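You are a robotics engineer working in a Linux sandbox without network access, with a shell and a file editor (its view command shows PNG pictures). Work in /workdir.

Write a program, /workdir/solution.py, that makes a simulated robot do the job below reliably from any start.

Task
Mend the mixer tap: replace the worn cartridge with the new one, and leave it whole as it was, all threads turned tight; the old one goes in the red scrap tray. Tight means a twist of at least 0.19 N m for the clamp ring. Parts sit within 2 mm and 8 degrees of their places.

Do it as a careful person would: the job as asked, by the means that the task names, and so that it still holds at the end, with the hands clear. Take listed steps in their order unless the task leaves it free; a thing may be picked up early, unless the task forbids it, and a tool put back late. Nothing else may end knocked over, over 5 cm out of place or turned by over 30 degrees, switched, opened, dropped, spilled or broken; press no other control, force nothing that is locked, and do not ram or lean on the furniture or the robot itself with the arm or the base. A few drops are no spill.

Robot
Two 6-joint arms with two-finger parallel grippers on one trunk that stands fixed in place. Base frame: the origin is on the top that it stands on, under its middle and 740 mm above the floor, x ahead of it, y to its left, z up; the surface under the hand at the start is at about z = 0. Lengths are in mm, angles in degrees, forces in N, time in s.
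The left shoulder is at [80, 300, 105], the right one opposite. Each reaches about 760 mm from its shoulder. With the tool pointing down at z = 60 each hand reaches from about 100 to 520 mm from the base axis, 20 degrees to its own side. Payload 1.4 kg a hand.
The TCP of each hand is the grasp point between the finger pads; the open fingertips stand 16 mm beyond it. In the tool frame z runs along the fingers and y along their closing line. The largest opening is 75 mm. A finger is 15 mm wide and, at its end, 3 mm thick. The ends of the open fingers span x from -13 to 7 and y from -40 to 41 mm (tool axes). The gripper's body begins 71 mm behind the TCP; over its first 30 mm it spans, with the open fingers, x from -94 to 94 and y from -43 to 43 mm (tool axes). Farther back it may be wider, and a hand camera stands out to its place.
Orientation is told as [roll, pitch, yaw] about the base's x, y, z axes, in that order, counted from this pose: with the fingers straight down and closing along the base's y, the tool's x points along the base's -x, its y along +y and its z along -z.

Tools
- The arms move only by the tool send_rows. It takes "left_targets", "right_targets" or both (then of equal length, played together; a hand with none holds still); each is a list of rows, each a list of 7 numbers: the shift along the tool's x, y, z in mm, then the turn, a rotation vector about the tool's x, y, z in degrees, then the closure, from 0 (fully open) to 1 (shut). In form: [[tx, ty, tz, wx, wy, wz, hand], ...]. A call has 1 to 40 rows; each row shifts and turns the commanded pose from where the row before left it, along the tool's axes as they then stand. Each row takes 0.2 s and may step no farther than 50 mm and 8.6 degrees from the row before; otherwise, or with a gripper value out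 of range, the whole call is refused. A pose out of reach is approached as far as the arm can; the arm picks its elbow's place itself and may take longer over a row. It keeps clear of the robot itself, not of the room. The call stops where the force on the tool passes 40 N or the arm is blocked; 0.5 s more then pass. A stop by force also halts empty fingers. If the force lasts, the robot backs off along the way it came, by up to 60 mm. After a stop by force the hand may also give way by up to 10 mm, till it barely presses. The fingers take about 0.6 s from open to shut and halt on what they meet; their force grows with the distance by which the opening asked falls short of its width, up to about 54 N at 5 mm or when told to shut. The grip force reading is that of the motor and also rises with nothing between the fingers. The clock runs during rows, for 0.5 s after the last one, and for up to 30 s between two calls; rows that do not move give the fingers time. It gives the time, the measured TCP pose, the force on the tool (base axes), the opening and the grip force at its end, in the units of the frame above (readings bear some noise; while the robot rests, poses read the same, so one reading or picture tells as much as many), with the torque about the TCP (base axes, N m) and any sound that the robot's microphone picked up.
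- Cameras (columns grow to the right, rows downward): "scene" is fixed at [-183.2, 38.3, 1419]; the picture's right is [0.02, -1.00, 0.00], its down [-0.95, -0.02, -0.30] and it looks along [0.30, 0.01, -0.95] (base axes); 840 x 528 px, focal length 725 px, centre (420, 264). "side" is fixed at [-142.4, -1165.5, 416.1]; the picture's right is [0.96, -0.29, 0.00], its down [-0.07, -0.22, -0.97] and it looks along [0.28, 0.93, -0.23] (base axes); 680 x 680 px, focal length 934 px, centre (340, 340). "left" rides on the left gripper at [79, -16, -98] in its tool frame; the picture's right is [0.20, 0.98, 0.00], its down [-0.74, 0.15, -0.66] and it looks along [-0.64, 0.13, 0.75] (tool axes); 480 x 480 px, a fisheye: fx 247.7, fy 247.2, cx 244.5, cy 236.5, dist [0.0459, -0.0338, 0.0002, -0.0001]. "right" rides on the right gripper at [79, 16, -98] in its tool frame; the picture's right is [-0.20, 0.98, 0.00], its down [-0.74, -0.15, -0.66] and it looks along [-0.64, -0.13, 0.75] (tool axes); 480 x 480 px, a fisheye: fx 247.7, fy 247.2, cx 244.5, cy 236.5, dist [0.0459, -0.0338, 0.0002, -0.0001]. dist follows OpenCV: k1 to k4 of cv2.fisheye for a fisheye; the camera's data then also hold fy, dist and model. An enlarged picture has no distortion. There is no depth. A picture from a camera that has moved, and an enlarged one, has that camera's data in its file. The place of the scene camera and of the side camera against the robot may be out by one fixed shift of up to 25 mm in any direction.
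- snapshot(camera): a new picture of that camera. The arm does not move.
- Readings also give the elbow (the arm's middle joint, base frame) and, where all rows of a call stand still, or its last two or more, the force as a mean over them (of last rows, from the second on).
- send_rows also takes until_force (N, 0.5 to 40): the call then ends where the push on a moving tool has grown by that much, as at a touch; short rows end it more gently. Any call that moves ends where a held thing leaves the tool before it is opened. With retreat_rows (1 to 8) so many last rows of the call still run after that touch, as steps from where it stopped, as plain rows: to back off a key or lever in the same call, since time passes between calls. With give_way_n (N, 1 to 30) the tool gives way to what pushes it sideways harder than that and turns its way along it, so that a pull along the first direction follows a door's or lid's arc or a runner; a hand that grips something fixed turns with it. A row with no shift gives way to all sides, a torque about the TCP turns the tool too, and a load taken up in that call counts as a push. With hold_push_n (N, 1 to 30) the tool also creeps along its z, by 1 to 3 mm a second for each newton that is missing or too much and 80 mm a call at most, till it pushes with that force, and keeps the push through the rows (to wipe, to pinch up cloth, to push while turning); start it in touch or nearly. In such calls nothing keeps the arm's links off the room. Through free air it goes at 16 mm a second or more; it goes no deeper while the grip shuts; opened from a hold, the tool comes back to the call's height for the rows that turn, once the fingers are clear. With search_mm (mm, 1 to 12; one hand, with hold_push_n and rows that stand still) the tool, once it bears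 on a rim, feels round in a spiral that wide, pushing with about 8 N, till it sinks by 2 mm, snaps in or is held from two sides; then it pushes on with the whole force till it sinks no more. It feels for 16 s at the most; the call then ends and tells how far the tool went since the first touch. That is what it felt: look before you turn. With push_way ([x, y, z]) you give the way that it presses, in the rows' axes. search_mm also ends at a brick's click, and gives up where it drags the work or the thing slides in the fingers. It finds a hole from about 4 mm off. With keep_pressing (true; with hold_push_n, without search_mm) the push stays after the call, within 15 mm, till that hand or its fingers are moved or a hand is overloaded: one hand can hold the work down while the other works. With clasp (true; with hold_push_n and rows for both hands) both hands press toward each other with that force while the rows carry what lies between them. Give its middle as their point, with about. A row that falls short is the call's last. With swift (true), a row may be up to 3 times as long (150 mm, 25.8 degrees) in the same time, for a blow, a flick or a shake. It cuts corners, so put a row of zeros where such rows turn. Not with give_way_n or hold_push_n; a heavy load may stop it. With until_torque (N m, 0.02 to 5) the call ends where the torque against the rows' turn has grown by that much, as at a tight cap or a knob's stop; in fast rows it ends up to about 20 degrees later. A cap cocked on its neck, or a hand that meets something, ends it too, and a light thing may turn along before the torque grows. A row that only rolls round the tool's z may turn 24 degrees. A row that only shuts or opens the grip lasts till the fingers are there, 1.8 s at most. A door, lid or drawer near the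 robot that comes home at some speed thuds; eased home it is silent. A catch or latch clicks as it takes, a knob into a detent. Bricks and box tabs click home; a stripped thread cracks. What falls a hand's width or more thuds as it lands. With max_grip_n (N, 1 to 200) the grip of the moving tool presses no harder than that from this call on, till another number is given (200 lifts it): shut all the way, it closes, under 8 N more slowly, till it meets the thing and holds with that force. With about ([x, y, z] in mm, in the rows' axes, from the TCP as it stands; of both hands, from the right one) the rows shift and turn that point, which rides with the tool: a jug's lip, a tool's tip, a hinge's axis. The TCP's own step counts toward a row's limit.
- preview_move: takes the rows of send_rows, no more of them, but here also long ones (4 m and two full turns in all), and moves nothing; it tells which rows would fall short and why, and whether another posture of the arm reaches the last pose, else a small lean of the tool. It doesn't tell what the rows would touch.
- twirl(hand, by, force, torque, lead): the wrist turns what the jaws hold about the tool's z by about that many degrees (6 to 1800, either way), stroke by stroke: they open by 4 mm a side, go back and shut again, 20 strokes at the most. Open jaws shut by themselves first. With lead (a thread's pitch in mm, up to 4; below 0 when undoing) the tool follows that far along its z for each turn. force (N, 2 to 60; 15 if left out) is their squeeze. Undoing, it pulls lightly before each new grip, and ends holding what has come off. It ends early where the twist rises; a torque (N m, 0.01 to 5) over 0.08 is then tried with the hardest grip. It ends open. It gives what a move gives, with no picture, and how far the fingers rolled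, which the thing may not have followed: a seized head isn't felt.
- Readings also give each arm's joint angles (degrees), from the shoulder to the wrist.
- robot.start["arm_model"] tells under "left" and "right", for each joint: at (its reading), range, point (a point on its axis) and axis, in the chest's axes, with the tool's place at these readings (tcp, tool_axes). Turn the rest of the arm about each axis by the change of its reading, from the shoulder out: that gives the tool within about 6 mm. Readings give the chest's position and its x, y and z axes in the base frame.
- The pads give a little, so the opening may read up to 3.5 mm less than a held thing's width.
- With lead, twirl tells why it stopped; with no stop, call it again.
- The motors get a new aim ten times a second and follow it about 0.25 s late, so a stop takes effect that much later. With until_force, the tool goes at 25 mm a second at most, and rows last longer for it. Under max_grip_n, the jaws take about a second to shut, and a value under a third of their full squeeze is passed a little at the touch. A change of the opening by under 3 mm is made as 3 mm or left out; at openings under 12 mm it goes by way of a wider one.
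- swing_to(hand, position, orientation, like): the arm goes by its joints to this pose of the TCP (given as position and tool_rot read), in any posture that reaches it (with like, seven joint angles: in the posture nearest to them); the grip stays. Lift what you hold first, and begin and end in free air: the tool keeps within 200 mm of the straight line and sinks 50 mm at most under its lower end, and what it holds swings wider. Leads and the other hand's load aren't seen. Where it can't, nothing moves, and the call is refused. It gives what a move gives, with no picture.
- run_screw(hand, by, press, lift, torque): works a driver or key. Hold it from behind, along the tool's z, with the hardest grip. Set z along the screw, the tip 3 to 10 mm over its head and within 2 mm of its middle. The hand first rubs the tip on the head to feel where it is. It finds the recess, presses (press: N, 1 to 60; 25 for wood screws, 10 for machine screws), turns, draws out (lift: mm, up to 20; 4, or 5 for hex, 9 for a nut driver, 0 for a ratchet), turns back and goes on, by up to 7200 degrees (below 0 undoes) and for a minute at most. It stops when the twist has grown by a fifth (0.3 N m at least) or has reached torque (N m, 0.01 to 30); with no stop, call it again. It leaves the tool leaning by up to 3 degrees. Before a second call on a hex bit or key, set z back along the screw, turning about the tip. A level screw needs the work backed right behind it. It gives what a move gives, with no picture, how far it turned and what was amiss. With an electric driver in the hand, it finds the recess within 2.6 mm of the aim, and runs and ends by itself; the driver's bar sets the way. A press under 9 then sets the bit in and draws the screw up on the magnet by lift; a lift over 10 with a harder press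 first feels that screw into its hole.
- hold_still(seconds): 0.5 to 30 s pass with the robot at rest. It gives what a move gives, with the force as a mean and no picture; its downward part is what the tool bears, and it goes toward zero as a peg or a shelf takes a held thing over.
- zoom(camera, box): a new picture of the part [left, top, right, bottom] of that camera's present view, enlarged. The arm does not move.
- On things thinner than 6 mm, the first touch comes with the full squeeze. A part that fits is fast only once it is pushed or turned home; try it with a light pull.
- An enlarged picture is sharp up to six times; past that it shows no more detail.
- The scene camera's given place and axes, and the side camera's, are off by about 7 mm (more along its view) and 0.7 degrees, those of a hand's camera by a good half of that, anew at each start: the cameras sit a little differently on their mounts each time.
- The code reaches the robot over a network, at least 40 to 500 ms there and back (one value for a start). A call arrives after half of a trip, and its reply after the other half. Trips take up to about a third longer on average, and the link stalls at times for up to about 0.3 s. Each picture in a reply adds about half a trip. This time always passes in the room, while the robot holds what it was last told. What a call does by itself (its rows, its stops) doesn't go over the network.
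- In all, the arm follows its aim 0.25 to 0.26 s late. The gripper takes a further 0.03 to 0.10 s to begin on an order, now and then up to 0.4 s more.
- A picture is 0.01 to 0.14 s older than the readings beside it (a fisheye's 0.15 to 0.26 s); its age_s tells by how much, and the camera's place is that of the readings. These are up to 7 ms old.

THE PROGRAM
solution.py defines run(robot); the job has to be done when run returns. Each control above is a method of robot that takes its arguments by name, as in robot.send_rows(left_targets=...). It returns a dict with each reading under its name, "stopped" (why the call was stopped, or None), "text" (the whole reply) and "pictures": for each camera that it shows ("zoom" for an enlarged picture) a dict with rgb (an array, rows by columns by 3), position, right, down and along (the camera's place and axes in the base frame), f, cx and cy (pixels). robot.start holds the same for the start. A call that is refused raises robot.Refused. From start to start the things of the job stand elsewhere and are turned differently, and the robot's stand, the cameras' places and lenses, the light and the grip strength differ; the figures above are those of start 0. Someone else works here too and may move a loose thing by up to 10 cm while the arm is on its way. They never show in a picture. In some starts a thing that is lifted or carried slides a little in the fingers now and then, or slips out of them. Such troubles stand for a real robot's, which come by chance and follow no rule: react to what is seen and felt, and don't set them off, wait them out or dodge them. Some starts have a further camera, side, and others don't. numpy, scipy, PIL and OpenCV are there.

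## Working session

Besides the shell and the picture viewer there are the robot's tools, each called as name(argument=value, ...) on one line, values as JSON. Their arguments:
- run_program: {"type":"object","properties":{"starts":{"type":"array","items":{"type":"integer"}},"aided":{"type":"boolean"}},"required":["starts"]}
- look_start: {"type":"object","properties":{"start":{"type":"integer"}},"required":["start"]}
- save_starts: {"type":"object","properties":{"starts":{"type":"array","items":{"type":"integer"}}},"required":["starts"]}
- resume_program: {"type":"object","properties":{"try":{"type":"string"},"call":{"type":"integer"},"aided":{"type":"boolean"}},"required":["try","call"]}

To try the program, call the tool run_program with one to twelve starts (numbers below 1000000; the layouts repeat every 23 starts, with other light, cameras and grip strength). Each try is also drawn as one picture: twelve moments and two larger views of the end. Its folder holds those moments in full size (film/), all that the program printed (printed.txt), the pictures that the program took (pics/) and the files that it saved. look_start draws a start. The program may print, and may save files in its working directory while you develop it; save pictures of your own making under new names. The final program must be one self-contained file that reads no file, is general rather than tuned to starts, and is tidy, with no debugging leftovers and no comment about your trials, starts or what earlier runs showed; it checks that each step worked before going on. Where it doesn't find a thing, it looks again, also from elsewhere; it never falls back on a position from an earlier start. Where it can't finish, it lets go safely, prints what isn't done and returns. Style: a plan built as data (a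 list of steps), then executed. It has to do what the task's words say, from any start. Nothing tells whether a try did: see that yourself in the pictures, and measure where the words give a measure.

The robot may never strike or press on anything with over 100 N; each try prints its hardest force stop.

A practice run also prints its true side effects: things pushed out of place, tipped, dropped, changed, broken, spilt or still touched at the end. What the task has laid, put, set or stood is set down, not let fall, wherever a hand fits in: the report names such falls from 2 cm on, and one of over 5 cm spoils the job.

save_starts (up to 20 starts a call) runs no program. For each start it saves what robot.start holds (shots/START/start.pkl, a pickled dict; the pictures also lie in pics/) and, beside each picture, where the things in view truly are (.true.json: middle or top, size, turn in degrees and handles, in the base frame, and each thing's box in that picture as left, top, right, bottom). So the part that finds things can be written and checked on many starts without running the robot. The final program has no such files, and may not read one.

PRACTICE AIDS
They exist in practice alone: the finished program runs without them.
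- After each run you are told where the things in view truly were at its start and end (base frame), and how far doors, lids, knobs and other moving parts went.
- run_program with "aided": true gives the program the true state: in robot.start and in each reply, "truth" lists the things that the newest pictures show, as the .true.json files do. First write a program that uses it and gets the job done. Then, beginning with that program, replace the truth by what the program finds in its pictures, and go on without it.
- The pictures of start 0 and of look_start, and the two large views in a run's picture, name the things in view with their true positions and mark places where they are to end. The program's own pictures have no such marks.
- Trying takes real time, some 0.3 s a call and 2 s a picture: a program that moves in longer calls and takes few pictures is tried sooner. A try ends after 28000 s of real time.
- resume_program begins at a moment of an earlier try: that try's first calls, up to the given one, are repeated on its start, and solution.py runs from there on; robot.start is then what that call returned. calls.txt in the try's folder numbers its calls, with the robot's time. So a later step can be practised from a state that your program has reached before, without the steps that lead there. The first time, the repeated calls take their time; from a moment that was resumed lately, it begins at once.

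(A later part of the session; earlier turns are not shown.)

```bash
cd /workdir && cat src/10_geometry.py src/20_shapes.py src/25_parts.py
```

```text
from dataclasses import dataclass
from functools import cached_property

import cv2
import numpy as np
from scipy.optimize import least_squares
from scipy.spatial.transform import Rotation

# ---------------------------------------------------------------- poses

X, Y, Z = np.eye(3)


def unit(v):
    return v / (np.linalg.norm(v, axis=-1, keepdims=True) + 1e-12)


def turn(rotvec):
    return Rotation.from_rotvec(rotvec, degrees=True).as_matrix()


def rotvec(matrix):
    return Rotation.from_matrix(matrix).as_rotvec(degrees=True)


def wrap(angle, period=360.0):
    return (angle + period / 2) % period - period / 2


def bearing(v):
    return float(np.degrees(np.arctan2(v[1], v[0])))


def heading(angle):
    return np.array([np.cos(np.radians(angle)), np.sin(np.radians(angle)), 0.0])


class Pose:
    """A rigid placement: p in mm and R as a matrix."""

    def __init__(self, p=(0, 0, 0), R=None):
        self.p = np.array(p, float)
        self.R = np.eye(3) if R is None else np.array(R, float)

    def __mul__(self, other):
        return Pose(self.R @ other.p + self.p, self.R @ other.R)

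    def __call__(self, points):
        return np.asarray(points, float) @ self.R.T + self.p

    @property
    def inv(self):
        return Pose(-self.R.T @ self.p, self.R.T)

    @property
    def yaw(self):
        return bearing(self.R[:, 0])

    @property
    def lean(self):
        return float(np.degrees(np.arccos(np.clip(self.R[2, 2], -1, 1))))

    def shifted(self, by):
        return Pose(self.p + by, self.R)

    def nudged(self, twist):
        return Pose(self.p + twist[:3], turn(twist[3:]) @ self.R)

    def twist_to(self, other):
        return np.r_[other.p - self.p, rotvec(other.R @ self.R.T)]


def upright(p, yaw=0.0):
    return Pose(p, turn(Z * yaw))


def raised(z, yaw=0.0):
    return upright(Z * z, yaw)


# ---------------------------------------------------------------- shapes and their outlines

def stroke(a, b, pitch):
    """Points and tangents along a straight edge."""
    n = max(2, int(np.linalg.norm(b - a) / pitch))
    return a + np.outer((np.arange(n) + 0.5) / n, b - a), np.tile(unit(b - a), (n, 1))


class Solid:
    """A shape placed by at, within the box from low to high of its own frame."""
    SAMPLES = np.linspace(0.02, 0.98, 14) ** 1.5

    def __init__(self, at, low, high):
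        self.at, self.back, self.low, self.high = at, at.inv, np.array(low, float), np.array(high, float)

    def hides(self, points, eye, margin):
        """Which points it hides from the eye, when grown by a margin."""
        points = self.back(points)
        way = unit(self.back(eye) - points) + 1e-9
        ends = np.array([self.low - margin - points, self.high + margin - points]) / way
        enter, leave = np.maximum(ends.min(axis=0).max(axis=1), 0.6), ends.max(axis=0).min(axis=1)
        met = leave > enter
        if met.any():
            steps = enter[met, None] + (leave - enter)[met, None] * self.SAMPLES
            met[met] = self.holds(points[met, None] + way[met, None] * steps[..., None], margin).any(axis=1)
        return met


class Lathe(Solid):
    """A turned solid: outer and inner are (radius, height) profiles from the bottom up."""

    def __init__(self, outer, inner=(), lines=(), plain=(), at=Pose()):
        self.outer, self.inner = np.array(outer, float), np.array(inner, float)
        self.circles = [c for c in (*outer, *inner, *lines) if c not in plain]
        r = self.outer[:, 0].max()
        super().__init__(at, (-r, -r, outer[0][1]), (r, r, outer[-1][1]))

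    def edges(self, eye, pitch):
        eye, found = self.back(eye), []
        for r, z in self.circles:
            n = max(20, int(2 * np.pi * r / pitch))
            a = np.arange(n) * 2 * np.pi / n
            found.append((np.c_[r * np.cos(a), r * np.sin(a), np.full(n, z)], np.c_[-np.sin(a), np.cos(a), 0 * a]))
        for (r0, z0), (r1, z1) in zip(self.outer, self.outer[1:]):
            if z1 - z0 < 1.5:
                continue
            c = (r0 + (r1 - r0) / (z1 - z0) * (eye[2] - z0)) / (np.hypot(eye[0], eye[1]) + 1e-9)
            for side in (-1, 1) if abs(c) < 1 else ():
                out = heading(bearing(eye) + side * np.degrees(np.arccos(c)))
                found.append(stroke(out * r0 + Z * z0, out * r1 + Z * z1, pitch))
        return [(self.at(p), t @ self.at.R.T) for p, t in found]

    def holds(self, points, margin):
        r, z = np.hypot(points[..., 0], points[..., 1]), points[..., 2]
        inside = r < np.interp(z, self.outer[:, 1], self.outer[:, 0]) + margin
        if len(self.inner):
            inside &= r > np.interp(z, self.inner[:, 1], self.inner[:, 0]) - margin
        return inside


class Box(Solid):
    """A box with rounded edges; creases tells whether edges inside its outline show."""

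    def __init__(self, size, at, rounding, creases=True):
        self.half, self.rounding, self.creases = np.array(size) / 2, rounding, creases
        super().__init__(at, -self.half, self.half)

    def edges(self, eye, pitch):
        eye, core, found = self.back(eye), self.half - self.rounding, []
        for along, u, v in ((X, Y, Z), (Y, Z, X), (Z, X, Y)):
            for n1, n2 in ((u, v), (u, -v), (-u, v), (-u, -v)):
                mid = (n1 + n2) * core
                a, b = (eye - mid) @ n1, (eye - mid) @ n2
                if a * b < 0:
                    out = unit(n1 * abs(b) + n2 * abs(a))
                elif a > 0 and self.creases:
                    out = unit(n1 + n2)
                else:
                    continue
                mid = mid + out * self.rounding
                found.append(stroke(mid - along * core, mid + along * core, pitch))
        return [(self.at(p), t @ self.at.R.T) for p, t in found]

    def holds(self, points, margin):
        beyond = np.abs(points) - (self.half - self.rounding)
        return np.linalg.norm(np.maximum(beyond, 0), axis=-1) < self.rounding + margin


class Finger(Solid):
    """A gripper finger in the tool frame; sections are (z, far x, near x, inner y, outer y) from root to tip."""

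    def __init__(self, sections, side, width):
        self.sections, self.side, self.pad = np.array(sections, float), side, width / 2
        z, far, near, face, back = self.sections.T
        ys = sorted(side * (self.pad + y) for y in (face.min(), back.max()))
        super().__init__(Pose(), (far.min(), ys[0], z.min()), (near.max(), ys[1], z.max()))

    def edges(self, eye, pitch):
        z, far, near, face, back = self.sections[1:].T
        inner = np.c_[far, self.side * (self.pad + face), z]
        outer = np.c_[near, self.side * (self.pad + back), z]
        corners = [*inner, np.r_[near[-1], inner[-1, 1:]], *outer[::-1]]
        return [stroke(a, b, pitch) for a, b in zip(corners, corners[1:])]

    def holds(self, points, margin):
        x, y, z = points[..., 0], points[..., 1] * self.side - self.pad, points[..., 2]
        far, near, face, back = (np.interp(z, self.sections[:, 0], self.sections[:, k]) for k in (1, 2, 3, 4))
        return (x > far - margin) & (x < near + margin) & (y > face - margin) & (y < back + margin) & (margin > 0)


def rod(a, b, radius):
    a, b = np.array(a, float), np.array(b, float)
    length, way = np.linalg.norm(b - a), unit(b - a)
    ends = [(radius, 0), (radius, length)]
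    return Lathe(ends, plain=ends, at=Pose(a, np.c_[np.cross(Y, way), Y, way]))


class Placed:
    """Shapes set at a pose."""

    def __init__(self, shapes, at):
        self.shapes, self.at, self.back = shapes, at, at.inv

    def edges(self, eye, pitch):
        eye = self.back(eye)
        return [(self.at(p), t @ self.at.R.T) for s in self.shapes for p, t in s.edges(eye, pitch)]

    def hides(self, points, eye, margin):
        points, eye = self.back(points), self.back(eye)
        return np.any([shape.hides(points, eye, margin) for shape in self.shapes], axis=0)


# ---------------------------------------------------------------- the parts (mm; z up from each part's foot)
# The tap's x runs along its spout, the lever's along its blade, a cartridge's along the slot in its foot.

def dot(y):
    return Lathe([(2.95, -0.01), (2.95, 0)], plain=[(2.95, -0.01)], at=Pose((0, y, 24.2)))


BOARD_TOP, PLATE_TOP = 8.0, 24.3
BODY = [Box((123.8, 150, 24.3), raised(12.15), 4.5, creases=False),
        Lathe([(28, 24.3), (28, 26.5), (25.5, 29), (25.6, 86.7), (25.35, 88.3), (18.07, 88.31), (18.07, 99.15), (17.25, 100)],
              inner=[(0, 78), (16.1, 78.01), (16.1, 100)], plain=[(0, 78), (16.1, 78.01), (18.07, 88.31)]),
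        rod((20, 0, 51.8), (85, 0, 63.5), 10.1),
        Box((26.8, 3.7, 8), raised(78), 0.3, creases=False)]
CARTRIDGE = [Lathe([(14.15, 0), (14.5, 4.7), (14.53, 33.05), (13.5, 34.1), (10.05, 34.11), (10.05, 42.1), (9, 43.1)],
                   lines=[(14.53, 6.9), (14.53, 9.95), (14.53, 24), (14.53, 30)]),
             Box((9.08, 9.08, 20), raised(50.1), 1.2)]
RING = [Lathe([(21.77, 0), (21.77, 25.3), (21.4, 25.8)], inner=[(18.3, 0), (18.3, 21.8), (11.04, 21.81), (11.04, 25.8)],
              plain=[(18.3, 21.8), (11.04, 21.81)])]
DOME = [Lathe([(25.5, 0), (25.5, 30), (22.5, 33)], inner=[(23, 0), (23, 30), (12, 30.01), (12, 33)], plain=[(23, 30)])]
LEVER = [Lathe([(15, 0), (15, 21.5), (12.5, 24.15)]),
         Box((60, 14, 5), Pose((39.6, 0, 23.5), turn(Y * -8)), 1.0, creases=False), dot(5), dot(-5)]
FINGER = [(-71, -50, 5.5, 1.8, 35), (-30, -48.1, 5.3, 1.8, 15.7), (-10.1, -31, 5.1, 0.95, 7.6), (16.6, -8.1, 5.1, -0.15, 2.7)]
TRAY = [Box((110, 90, 28), raised(14), 2.0, creases=False)]
BOARD = [Box((300, 560, BOARD_TOP), raised(BOARD_TOP / 2), 0.5, creases=False)]
RED, BLUE = 0, 2
ANY_WAY = tuple(range(0, 360, 15))


def fingers(width):
    return [Finger(FINGER, side, width) for side in (1, -1)]


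def all_round(pose, step=8.0, span=360):
    return [raised(0, yaw) * pose for yaw in np.arange(0, span, step)]


@dataclass(eq=False)
class Thing:
    name: str
    shapes: list
    radius: float
    height: float
    rests: list          # the upright poses in which it can stand on a level top
    place: str = "lost"  # "tap", "hand", "table" or "lost"
    pose: Pose = None    # in the frame of its place; of a lost thing, where it was last
    tint: tuple = None   # a colour channel, and whether the thing is strongly of that colour


@dataclass
class Clasp:
    """A way to hold a fallen part: where, across which directions, how wide, and between which leans of the part."""
    point: np.ndarray
    across: list
    width: float
    leans: tuple = (0, 180)


@dataclass(eq=False)
class Part(Thing):
    seat: float = 0.0    # height of its foot in the whole tap
    mouth: float = 0.0   # height of its foot where it first meets a close fit
    entry: float = 0.0   # height of its foot where it is clear of the rest of the tap
    pinch: float = 0.0   # where the fingers hold it, above its foot
    width: float = 0.0   # its width there
    facings: tuple = (0,)    # its own bearings along which the fingers may point
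    spins: tuple = ANY_WAY   # turns that leave it as it was
    blade: float = 0.0   # how far it stands out along its x
    snaps: bool = False  # whether it goes home with a snap
    tips: tuple = ()     # (roll, pitch) of the ways in which it can lie when it has fallen
    clasps: tuple = ()

    def balls(self):
        """Balls (x, y, z, radius) that cover it."""
        stack = [(0, 0, z, self.radius) for z in np.linspace(12, self.height - 12, 3)]
        return np.array(stack + [(x, 0, self.height, 9) for x in np.arange(20, self.blade, 15)])

    def resting(self, R):
        """The pose with this attitude in which it touches the level z = 0, with its middle over the origin."""
        points = np.concatenate([p for p, _ in Placed(self.shapes, Pose(R=R)).edges(1e4 * (X + Y / 3), 2)])
        return Pose((*-R[:2, 2] * self.height / 2, -points[:, 2].min()), R)

    def lyings(self):
        """Every pose in which it can rest on a level top."""
        tipped = [self.resting(turn(Y * pitch) @ turn(X * roll)) for roll, pitch in self.tips]
        return self.rests + [p for pose in tipped for p in all_round(pose, 12, 360 if self.blade or pose.lean < 170 else 1)]


def waist(height, width):
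    return [Clasp(Z * height, [heading(a) for a in range(0, 360, 10)], width)]


def tap_parts():
    cartridge = dict(shapes=CARTRIDGE, radius=15, height=60, rests=[Pose()], seat=78, mouth=100, entry=100, pinch=55,
                     width=9, facings=(0, 90, 180, 270), spins=(0, 180), tips=[(90, 0)], clasps=waist(22, 29))
    tube = dict(rests=[Pose()], entry=138, pinch=14, tips=[(90, 0), (180, 0)])
    flat = turn(Y * -8) @ Z
    parts = {
        "worn": Part("worn cartridge", **cartridge, tint=(BLUE, False)),
        "ring": Part("clamp ring", RING, 22, 26, **tube, seat=90.3, mouth=100, width=43.5, clasps=waist(13, 43.5)),
        "dome": Part("dome cover", DOME, 26, 33, **tube, seat=88.3, mouth=116, width=51, clasps=waist(16, 51), snaps=True),
        "lever": Part("lever", LEVER, 15, 26, all_round(Pose()), seat=122, mouth=138, entry=138, pinch=12.5, width=30,
                      facings=(162, 171, 180, 189, 198), spins=(0,), blade=70, snaps=True,
                      tips=[(90, 6.6), (-90, 6.6), (180, -4.2), (0, 24.7)],
                      clasps=[Clasp(Z * 13, [Y, -Y], 30, (0, 50)), Clasp(Z * 10, [X, -X], 30, (130, 180)),
                              Clasp(np.array([33, 0, 22.6]), [flat, -flat], 5, (50, 130))]),
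    }
    for part in parts.values():
        part.place, part.pose = "tap", raised(part.seat)
    return {**parts, "new": Part("new cartridge", **cartridge, tint=(BLUE, True))}
```

```bash
cd /workdir && cat src/30_fit.py src/40_arm.py
```

```text
# ---------------------------------------------------------------- fitting shapes to pictures

CAMERA_AXES = ("right", "down", "along")


def camera_pose(picture):
    return Pose(picture["position"], Rotation.from_matrix(np.array([picture[k] for k in CAMERA_AXES]).T).as_matrix())


class View:
    """One picture with its camera."""
    BINS = 12

    def __init__(self, picture, shift=0.0):
        self.rgb = np.asarray(picture["rgb"])
        self.eye = np.array(picture["position"], float) + shift
        self.axes = np.array([picture[k] for k in CAMERA_AXES], float)
        self.f = np.array([picture["f"], picture.get("fy", picture["f"])], float)
        self.centre = np.array([picture["cx"], picture["cy"]], float) - 0.5
        self.dist = np.array(picture["dist"]) if picture.get("model") == "fisheye" else None
        self.size = np.array(self.rgb.shape[1::-1])

    def _bend(self, angle):
        return angle * (1 + sum(k * angle ** (2 * i + 2) for i, k in enumerate(self.dist)))

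    def pixel(self, points):
        c = (np.asarray(points, float) - self.eye) @ self.axes.T
        if self.dist is None:
            return self.centre + self.f * c[..., :2] / np.maximum(c[..., 2:], 1e-3)
        r = np.linalg.norm(c[..., :2], axis=-1, keepdims=True) + 1e-9
        return self.centre + self.f * c[..., :2] / r * self._bend(np.arctan2(r, c[..., 2:]))

    def ray(self, pixels):
        q = (np.asarray(pixels, float) - self.centre) / self.f
        if self.dist is not None:
            r = np.linalg.norm(q, axis=-1, keepdims=True) + 1e-9
            angles = np.linspace(0, 1.4, 400)
            q = q / r * np.tan(np.interp(r, self._bend(angles), angles))
        return unit(np.concatenate([q, np.ones_like(q[..., :1])], axis=-1) @ self.axes)

    def on_level(self, pixels, z):
        ray = self.ray(pixels)
        return self.eye + ray * (z - self.eye[2]) / np.minimum(ray[..., 2:], -1e-3)

    def shows(self, pixels, border=3):
        inside = ((pixels > border) & (pixels < self.size - 1 - border)).all(axis=-1)
        if self.dist is not None:
            inside &= np.linalg.norm(pixels - self.centre, axis=-1) < 1.06 * self.f[0]
        return inside

    def colours(self, pixels):
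        u = np.asarray(pixels, np.float32).reshape(-1, pixels.shape[-2], 2)
        found = cv2.remap(self.smooth, u[..., 0], u[..., 1], cv2.INTER_CUBIC, borderMode=cv2.BORDER_REPLICATE)
        return found.reshape(*pixels.shape[:-1], 3)

    def scale(self, point):
        """Pixels per mm at a point."""
        ray = unit(point - self.eye)
        a = unit(np.cross(ray, self.axes[0]))
        ends = self.pixel(np.array([point + a, point + np.cross(ray, a)])) - self.pixel(point)
        return float(np.linalg.norm(ends, axis=1).mean())

    @cached_property
    def smooth(self):
        return cv2.GaussianBlur(self.rgb.astype(np.float32), (0, 0), 0.8)

    @cached_property
    def slopes(self):
        """Every pixel's edge strength and direction."""
        soft = cv2.GaussianBlur(self.smooth, (0, 0), 0.7)
        gx, gy = (cv2.Scharr(soft, cv2.CV_32F, a, 1 - a) / 32 for a in (1, 0))
        xx, yy, xy = (np.einsum("ijk,ijk->ij", a, b) for a, b in ((gx, gx), (gy, gy), (gx, gy)))
        return np.sqrt((xx + yy + np.hypot(xx - yy, 2 * xy)) / 2), np.arctan2(2 * xy, xx - yy) / 2

    @cached_property
    def faint(self):
        """The least edge strength that stands out from the grain."""
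        return max(2.5, 2.5 * float(np.percentile(self.slopes[0][self.smooth[..., 1] > 20], 35)))

    @cached_property
    def gaps(self):
        """For each edge direction, every pixel's distance to the nearest such edge."""
        strength, angle = self.slopes
        dx, dy = ((16 * strength * f(angle)).astype(np.int16) for f in (np.cos, np.sin))
        edge = cv2.Canny(dx, dy, 16 * self.faint, 32 * self.faint, L2gradient=True) > 0
        blank = np.ones((self.BINS, *edge.shape), np.uint8)
        blank[:, edge] = np.abs(wrap(np.degrees(angle[edge]) - 180 * np.arange(self.BINS)[:, None] / self.BINS, 180)) > 18
        return np.array([cv2.distanceTransform(layer, cv2.DIST_L2, 3) for layer in blank])


class Outline:
    """The visible edge points of a placed model in one view, and how they move with its pose."""

    def __init__(self, view, shapes, pose, screens, spacing):
        model = Placed(shapes, pose)
        self.view, self.scale = view, view.scale(pose.p)
        parts = [(p, t, np.full(len(p), i)) for i, shape in enumerate(shapes)
                 for p, t in Placed([shape], pose).edges(view.eye, max(0.6, spacing / self.scale))]
        points, tangents, part = (np.concatenate(a) for a in zip(*parts))
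        keep = view.shows(view.pixel(points))
        keep[keep] = ~model.hides(points[keep], view.eye, -0.12)
        for screen in screens:
            keep[keep] = ~screen.hides(points[keep], view.eye, 0.8)
        self.points, self.part, self.keep = points[keep], part[keep], keep
        self.at = view.pixel(self.points)
        rate = np.stack([(view.pixel(self.points + 0.01 * e) - self.at) / 0.01 for e in (X, Y, Z)], axis=-1)
        along = unit(np.einsum("nij,nj->ni", rate, tangents[keep]))
        self.normal = np.c_[-along[:, 1], along[:, 0]]
        spin = np.stack([np.cross(e, self.points - pose.p) for e in (X, Y, Z)], axis=-1) * np.pi / 180
        self.rate = np.concatenate([rate, rate @ spin], axis=-1)
        self.across = np.einsum("ni,nij->nj", self.normal, self.rate)

    def gaps(self, twists):
        """Distance of each point from a like edge, for each of many twists."""
        bins = np.round(np.arctan2(self.normal[:, 1], self.normal[:, 0]) / np.pi * View.BINS).astype(int) % View.BINS
        u, v = (np.clip(self.at[:, k] + twists @ self.rate[:, k].T + 0.5, 0, self.view.size[k] - 1).astype(int)
                for k in (0, 1))
        return self.view.gaps[bins, v, u]

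    def offsets(self, reach):
        """How far along its normal the nearest edge lies from each point (nan for none)."""
        if not len(self.at):
            return np.zeros(0)
        steps = np.arange(-reach - 1, reach + 1.01, 0.5)
        along = np.c_[self.normal[:, 1], -self.normal[:, 0]]
        line = self.at[:, None] + self.normal[:, None] * steps[:, None]
        profile = np.mean([self.view.colours(line + k * along[:, None]) for k in (-1.3, 0, 1.3)], axis=0)
        slope = np.linalg.norm(profile[:, 2:] - profile[:, :-2], axis=-1)
        a, b, c = slope[:, :-2], slope[:, 1:-1], slope[:, 2:]
        peak = (b >= a) & (b > c) & (b > self.view.faint)
        where = steps[2:-2] + 0.25 * (a - c) / np.minimum(a - 2 * b + c, -1e-6)
        merit = np.where(peak, np.sqrt(b) * np.exp(-(where / reach) ** 2 * 2), 0)
        best = merit.argmax(axis=1)
        rows = np.arange(len(best))
        return np.where(merit[rows, best] > 0, where[rows, best], np.nan)


def doubt(pose, shift, lean=0.0, spin=0.0, sway=0.0, pivot=None, axes=np.eye(3)):
    """Covariance of a pose: shift and lean along and about the axes, spin about its own z, sway about a pivot."""
    spread = np.zeros((6, 10))
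    spread[:3, :3] = axes * shift
    spread[3:, 3:6] = axes * lean
    spread[3:, 6] = pose.R[:, 2] * spin
    if sway:
        spread[3:, 7:] = np.eye(3) * sway
        spread[:3, 7:] = np.cross(np.eye(3), pose.p - pivot).T * np.radians(sway)
    return spread @ spread.T + 1e-6 * np.eye(6)


class Fit:
    """A pose found in pictures, with the share of its edges that were seen (all, and shape by shape)."""

    def __init__(self, pose, cov, outlines, count):
        self.pose, self.cov, self.outlines = pose, cov, outlines
        met = np.concatenate([np.abs(o.offsets(3)) < max(1.0, 0.22 * o.scale) for o in outlines])
        part = np.concatenate([o.part for o in outlines])
        self.points = len(met)
        self.share = float(met.sum() / (len(met) + 5))
        self.shares = [float(met[part == i].sum() / ((part == i).sum() + 1)) for i in range(count)]


def search_pose(views, shapes, pose, cov, screens, rng):
    """Cross-entropy search for the pose whose outline lies on the pictures' edges."""
    centre, weight = pose, np.linalg.inv(cov)
    mean, spread = np.zeros(6), cov
    for stage in range(12):
        if stage % 4 == 0:
            anchor = mean
            outlines = [Outline(v, shapes, centre.nudged(anchor), screens, 9) for v in views]
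            outlines = [o for o in outlines if len(o.at)]
            if not outlines:
                return pose
        twists = mean + rng.standard_normal((900 if stage else 3000, 6)) @ np.linalg.cholesky(spread).T
        merit = -0.5 * np.einsum("ni,ij,nj->n", twists, weight, twists)
        for o in outlines:
            blur = max(1.2, 0.45 * np.sqrt(np.einsum("ni,ij,nj->", o.across, spread, o.across) / len(o.at)))
            merit += 0.6 * (1 / (1 + (o.gaps(twists - anchor) / blur) ** 2)).sum(axis=1)
        elite = twists[np.argsort(-merit)[:70]]
        mean = elite.mean(axis=0)
        spread = 0.8 * np.cov(elite.T) + 0.2 * spread
    return centre.nudged(mean)


def refine_pose(views, shapes, pose, expected, cov, screens):
    """Robust least squares on the edges nearest to the outline."""
    weight = np.linalg.inv(cov)
    for reach in (4, 3, 2.5):
        outlines = [Outline(v, shapes, pose, screens, 5) for v in views]
        across = np.concatenate([o.across for o in outlines])
        miss = np.concatenate([o.offsets(reach) for o in outlines])
        noise = np.concatenate([np.full(len(o.at), max(0.5, 0.1 * o.scale)) for o in outlines])
        seen = np.isfinite(miss)
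        across, miss, noise, twist = across[seen], miss[seen], noise[seen], np.zeros(6)
        for _ in range(6):
            trust = 0.15 / (noise ** 2 + ((miss - across @ twist) * 2.5 / reach) ** 2)
            normal = across.T @ (across * trust[:, None]) + weight
            twist = np.linalg.solve(normal, across.T @ (miss * trust) + weight @ pose.twist_to(expected))
        pose = pose.nudged(twist)
    return Fit(pose, np.linalg.inv(normal), [Outline(v, shapes, pose, screens, 5) for v in views], len(shapes))


def fit_pose(views, shapes, expected, cov, screens=(), tries=2, near=None):
    """The best fit about an expected pose; near is a rough fit from which to start."""
    rng = np.random.default_rng(0)
    start, spread = expected, cov
    if near:
        start, spread = near.pose, np.linalg.inv(np.linalg.inv(near.cov) / 25 + np.linalg.inv(cov))
    best = refine_pose(views, shapes, start, expected, cov, screens)
    for _ in range(0 if near and best.share > 0.8 else tries):
        fit = refine_pose(views, shapes, search_pose(views, shapes, start, spread, screens, rng), expected, cov, screens)
        best = max(best, fit, key=lambda f: f.share)
        if best.share > 0.8:
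            break
    return best


def sweep(view, shapes, poses, reach, slack, screens):
    """Slide each pose by up to reach in x and y; gives (merit, pose) where its outline lies best on edges."""
    steps = np.arange(-reach, reach + slack, slack)
    twists = np.zeros((len(steps) ** 2, 6))
    twists[:, :2] = np.stack(np.meshgrid(steps, steps), axis=-1).reshape(-1, 2)
    found = []
    for pose in poses:
        outline = Outline(view, shapes, pose, screens, 3 * slack * view.scale(pose.p))
        if len(outline.at) > 20:
            merit = (1 / (1 + (outline.gaps(twists) / max(1.2, slack * outline.scale)) ** 2)).sum(axis=1)
            moved = outline.at.mean(axis=0) + outline.rate.mean(axis=0) @ twists[merit.argmax()]
            middle = outline.points.mean(axis=0)
            found.append((merit.max() / (len(outline.at) + 10), pose.shifted(view.on_level(moved, middle[2]) - view.on_level(outline.at.mean(axis=0), middle[2]))))
    return sorted(found, key=lambda pair: -pair[0])


# ---------------------------------------------------------------- one arm

DOWN = np.diag([-1.0, 1.0, -1.0])
HAND = Pose((1.3, 0.9, -3.7))           # the fingers' frame in the TCP's
PINCH = np.array([-4.0, 0.0, 10.0])     # the spot between the pads that holds a part
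FULL_OPENING = 75.0
OUT_OF_REACH = "a pose is out of reach"


def attitude(azimuth, tilt):
    """The tool with its closing line level and its fingers tilted from straight down toward the azimuth."""
    return turn(Z * azimuth) @ turn(Y * -tilt) @ DOWN


def pinching(point, R):
    return Pose(point - R @ PINCH, R)


class Kinematics:
    JOINTS = [0, 1, 3, 4, 5, 6]

    def __init__(self, start, side):
        model = start["arm_model"][side]
        chest = Pose(start["chest position"], np.array(start["chest axes"]).T)
        self.rest, self.limits, points, axes = (np.array(model[k])[self.JOINTS] for k in ("at", "range", "point", "axis"))
        self.points, self.axes = chest(points), unit(axes @ chest.R.T)
        self.tool = chest * Pose(model["tcp"], Rotation.from_matrix(np.array(model["tool_axes"]).T).as_matrix()) * HAND
        self.foot = self.points[0] * (1, 1, 0)

    def chain(self, q):
        """The hand's pose, and each joint's place and axis."""
        link, points, axes = Pose(), [], []
        for point, axis, R in zip(self.points, self.axes, turn(self.axes * (q - self.rest)[:, None])):
            points.append(link(point))
            axes.append(link.R @ axis)
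            link = link * Pose(point - R @ point, R)
        return link * self.tool, np.array(points), np.array(axes)

    def solve(self, pose):
        """Joint angles for a pose, and whether they reach it."""
        azimuth = bearing(pose.p - self.foot)
        spin = wrap(bearing(pose.R[:, 1]) - 90 - azimuth)
        q = np.array([azimuth * self.axes[0, 2], 0, 105, 60, 90, spin * np.sign(self.axes[5, 2])])
        for _ in range(25):
            tool, points, axes = self.chain(q)
            miss = tool.twist_to(pose)
            if np.abs(miss).max() < 0.02:
                return q, True
            rate = np.r_[np.cross(axes, tool.p - points).T * np.pi / 180, axes.T]
            step = np.linalg.solve(rate.T @ rate + 1e-3 * np.eye(6), rate.T @ miss)
            q = q + step * min(1.0, 25 / np.abs(step).max())
        return q, False


class Arm:
    """Moves one hand and takes its pictures, allowing for the errors of its joints and its camera."""
    SHAKE = (4.0, -3.2, 2.5, -1.9, 1.3, -0.8, 0.4, 0.0)
    OFFSET_DOUBT = (0.4, 0.6, 0.8, 3.0, 3.0, 4.0)

    def __init__(self, robot, side):
        self.robot, self.side = robot, side
        self.joints = Kinematics(robot.start, side)
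        self.closure = 0.0
        self.offsets, self.drift = np.zeros(6), np.zeros(3)
        self.sag = np.zeros(6)   # by how much the joints come to rest short of their aim
        self.mount, self.snapped = Pose(), False
        self.take(robot.start)
        self.home, self.aim, self.aim_known = self.angles, self.angles, False
        self.lens = robot.start["pictures"][side]
        self.camera = self.read.inv * camera_pose(self.lens)

    def listen(self, reply):
        self.snapped |= any(line.startswith("heard") and "snap" in line for line in reply["text"].splitlines())
        return reply

    def take(self, reply):
        self.reply = self.listen(reply)
        R = Rotation.from_euler("xyz", self.reading("tool_rot"), degrees=True).as_matrix()
        self.width = float(self.reading("grip_width"))
        self.note(Pose(self.reading("position"), R @ DOWN) * HAND)

    def note(self, read):
        """Keep the hand's pose as read, the joint angles for it, and where the hand then truly is."""
        self.read, self.angles = read, self.joints.solve(read)[0]
        self.tool = self.pose_at(self.angles)

    def reading(self, name):
        return np.array(self.reply[f"{self.side}_{name}"], float)

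    def azimuth(self, point):
        return bearing(point - self.joints.foot)

    def pose_at(self, angles):
        return self.joints.chain(angles + self.offsets)[0].shifted(self.drift)

    def solve(self, pose):
        """The joint readings at a pose, and by how many degrees they keep from their ends (below 0: out of reach)."""
        q, reached = self.joints.solve(pose.shifted(-self.drift))
        q, limits = q - self.offsets, self.joints.limits
        return q, float(np.minimum(q - limits[:, 0], limits[:, 1] - q).min()) if reached else -90.0

    def angles_for(self, pose):
        return self.solve(pose)[0] + self.sag

    def margin(self, pose):
        return self.solve(pose)[1]

    def lifted(self, pose, level):
        """The pose raised to a level, and leant outward as far as the wrist needs there."""
        axis = np.cross(heading(self.azimuth(pose.p)), Z)
        poses = (pose.nudged(np.r_[0, 0, level - pose.p[2], axis * lean]) for lean in range(0, 60, 3))
        return next((p for p in poses if self.margin(p) > 2), pose)

    def learn(self, sightings, guess):
        """Find the joints' offsets from (angles, pose in the hand's frame) of one upright thing of known height.

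        Gives the thing's pose and the worst misfit."""
        def drift(x):
            return self.joints.chain(self.home)[0].p - self.joints.chain(self.home + x[:6])[0].p + Z * x[8]

        def thing(x):
            return guess.nudged(np.r_[x[6:8], 0, 0, 0, x[9]])

        def misses(x):
            target = thing(x).shifted(-drift(x))
            seen = np.array([target.twist_to(self.joints.chain(q + x[:6])[0] * pose) for q, pose in sightings])
            return np.r_[np.ravel(seen / (0.5, 0.5, 0.5, 0.2, 0.2, 0.3)), x / (*self.OFFSET_DOUBT, 40, 40, 3, 30)]

        best = least_squares(misses, np.zeros(10), loss="soft_l1")
        self.offsets, self.drift = best.x[:6], drift(best.x)
        self.note(self.read)
        return thing(best.x), float(np.abs(best.fun[:-10]).max())

    # ---- moving

    @property
    def goal(self):
        return self.pose_at(self.aim - self.sag)

    def rows(self, path):
        poses = [self.joints.chain(q)[0] * HAND.inv for q in (self.aim, *path)]
        rows = []
        for a, b in zip(poses, poses[1:]):
            twist = a.twist_to(b)
            n = int(1 + max(np.linalg.norm(twist[:3]) / 45, np.linalg.norm(twist[3:]) / 8.4))
            for k in range(n):
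                step = a.nudged(twist * k / n).inv * a.nudged(twist * (k + 1) / n)
                rows.append([float(v) for v in (*step.p, *rotvec(step.R), self.closure)])
        return rows

    def play(self, path, shake=False, **options):
        """Command the joints through these angles; tells why the move ended early, if it did."""
        rows = self.rows(path + self.shaken(self.pose_at(path[-1] - self.sag)) if shake else path)
        for first in range(0, len(rows), 40):
            self.take(self.robot.send_rows(**{f"{self.side}_targets": rows[first:first + 40]}, **options))
            stopped = self.reply["stopped"] or ("hand out of reach" in self.reply["text"] and OUT_OF_REACH)
            if stopped:
                self.aim, self.aim_known = self.angles, False
                return stopped
        self.aim = path[-1]
        if shake:
            self.sag = np.clip(0.2 * self.sag + 0.8 * (self.aim - self.angles), -1.5, 1.5)
        return None

    def reaches(self, *poses):
        """Whether the arm can take up these poses without meeting the robot itself."""
        route = [self.angles_for(pose) for pose in poses]
        tcps = [self.joints.chain(q)[0] * HAND.inv for q in (*np.linspace(self.aim, route[0], 5), *route[1:])]
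        steps = [a.inv * b for a, b in zip(tcps, tcps[1:])]
        rows = [[float(v) for v in (*step.p, *rotvec(step.R), self.closure)] for step in steps]
        return "would meet" not in self.robot.preview_move(**{f"{self.side}_targets": rows})["text"]

    def reset_aim(self):
        """Rows count from the commanded pose, which a stop leaves unknown: command an absolute one. Needs free air."""
        tcp = self.read * HAND.inv
        aim, attitude_now = self.angles, Rotation.from_matrix(tcp.R @ DOWN).as_euler("xyz", degrees=True)
        self.take(self.robot.swing_to(hand=self.side, position=tcp.p.tolist(), orientation=attitude_now.tolist(),
                                      like=self.reading("joint angles").tolist()))
        self.aim, self.aim_known = aim, not self.reply["stopped"]

    def shaken(self, pose):
        """A dying shake about a pose, which frees the joints from their friction."""
        way = turn(Z * self.azimuth(pose.p)) @ np.array([1.0, 0.5, 0.6])
        return [self.angles_for(pose.nudged(np.r_[way, 0, 0, 0.15] * a)) for a in self.SHAKE]

    def follow(self, poses, **options):
        return self.play([*map(self.angles_for, poses)], **options)

    def line(self, goal, pace=12.0, **options):
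        """Go straight to a pose, by so many mm a row."""
        start = self.goal
        twist = start.twist_to(goal)
        n = int(1 + max(np.linalg.norm(twist[:3]) / pace, np.linalg.norm(twist[3:]) / 4))
        return self.follow([start.nudged(twist * k / n) for k in range(1, n + 1)], **options)

    def swing(self, route, pace):
        """The joint angles of a gentle move through these joint angles, by about so many mm a row."""
        path = [self.aim]
        for b in route:
            a = path[-1]
            n = int(1 + max(np.linalg.norm(self.pose_at(b).p - self.pose_at(a).p) / pace, np.abs(b - a).sum() / 7))
            share = np.linspace(0, 1, n + 1)[1:]
            path += [a + (b - a) * s for s in 0.35 * (1 - np.cos(np.pi * share)) + 0.3 * share]
        return path

    def grip(self, opening):
        self.closure = float(np.clip(1 - opening / FULL_OPENING, 0, 1))
        self.play([self.aim] * 3)

    def balls(self, width):
        """Balls (x, y, z, radius) that cover the hand and its camera at an opening."""
        camera, finger = self.camera.p, []
        for z in (16, 3, -10, -20, -30, -45, -60):
            far, near, face, back = (np.interp(z, *np.array(FINGER).T[[0, k]]) for k in (1, 2, 3, 4))
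            finger += [(x, side * (width / 2 + (face + back) / 2), z, max(1.5, (back - face) / 2))
                       for x in np.linspace(far, near, 2 + int((near - far) / 14)) for side in (1, -1)]
        return np.array(finger + [(-25, side * 22, -82, 24) for side in (1, -1)]
                        + [(-44, 0, -90, 42), (-82, 0, -80, 28), (-44, 0, -150, 45), (40, camera[1] / 2, -112, 16),
                           (*(camera + (6, 0, -8)), 24)])

    # ---- looking

    def view_of(self, picture):
        """A picture with its camera put where it is believed to be now."""
        camera = self.tool * self.mount.inv * self.camera
        return View({**picture, "position": camera.p, **dict(zip(CAMERA_AXES, camera.R.T))})

    def fresh_view(self, picture):
        self.note(camera_pose(picture) * self.camera.inv)
        return self.view_of(picture)

    def snapshot(self):
        return self.fresh_view(self.listen(self.robot.snapshot(camera=self.side))["pictures"][self.side])

    def zoom(self, centre, radius):
        """An enlarged picture of a ball."""
        box = frame(self.view_of(self.lens), centre, radius)
        return self.fresh_view(self.listen(self.robot.zoom(camera=self.side, box=box))["pictures"]["zoom"])

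    def fingers(self):
        return Placed(fingers(self.width), self.tool)


class Overhead:
    """The fixed camera over the table; shift is by how much its given place is out."""

    def __init__(self, robot):
        self.robot, self.shift = robot, np.zeros(3)

    def snapshot(self):
        return View(self.robot.snapshot(camera="scene")["pictures"]["scene"], self.shift)

    def zoom(self, centre, radius):
        whole = View(self.robot.start["pictures"]["scene"], self.shift)
        if 2 * radius * whole.scale(centre) > 0.8 * whole.size.min():
            return self.snapshot()
        return View(self.robot.zoom(camera="scene", box=frame(whole, centre, radius))["pictures"]["zoom"], self.shift)


def frame(view, centre, radius):
    """The box in a view around a ball."""
    half = np.clip(radius * view.scale(centre), view.size.min() / 14, view.size.min() / 2 - 1)
    middle = np.clip(view.pixel(centre), half, view.size - half)
    return [int(v) for v in (*(middle - half), *(middle + half))]
```

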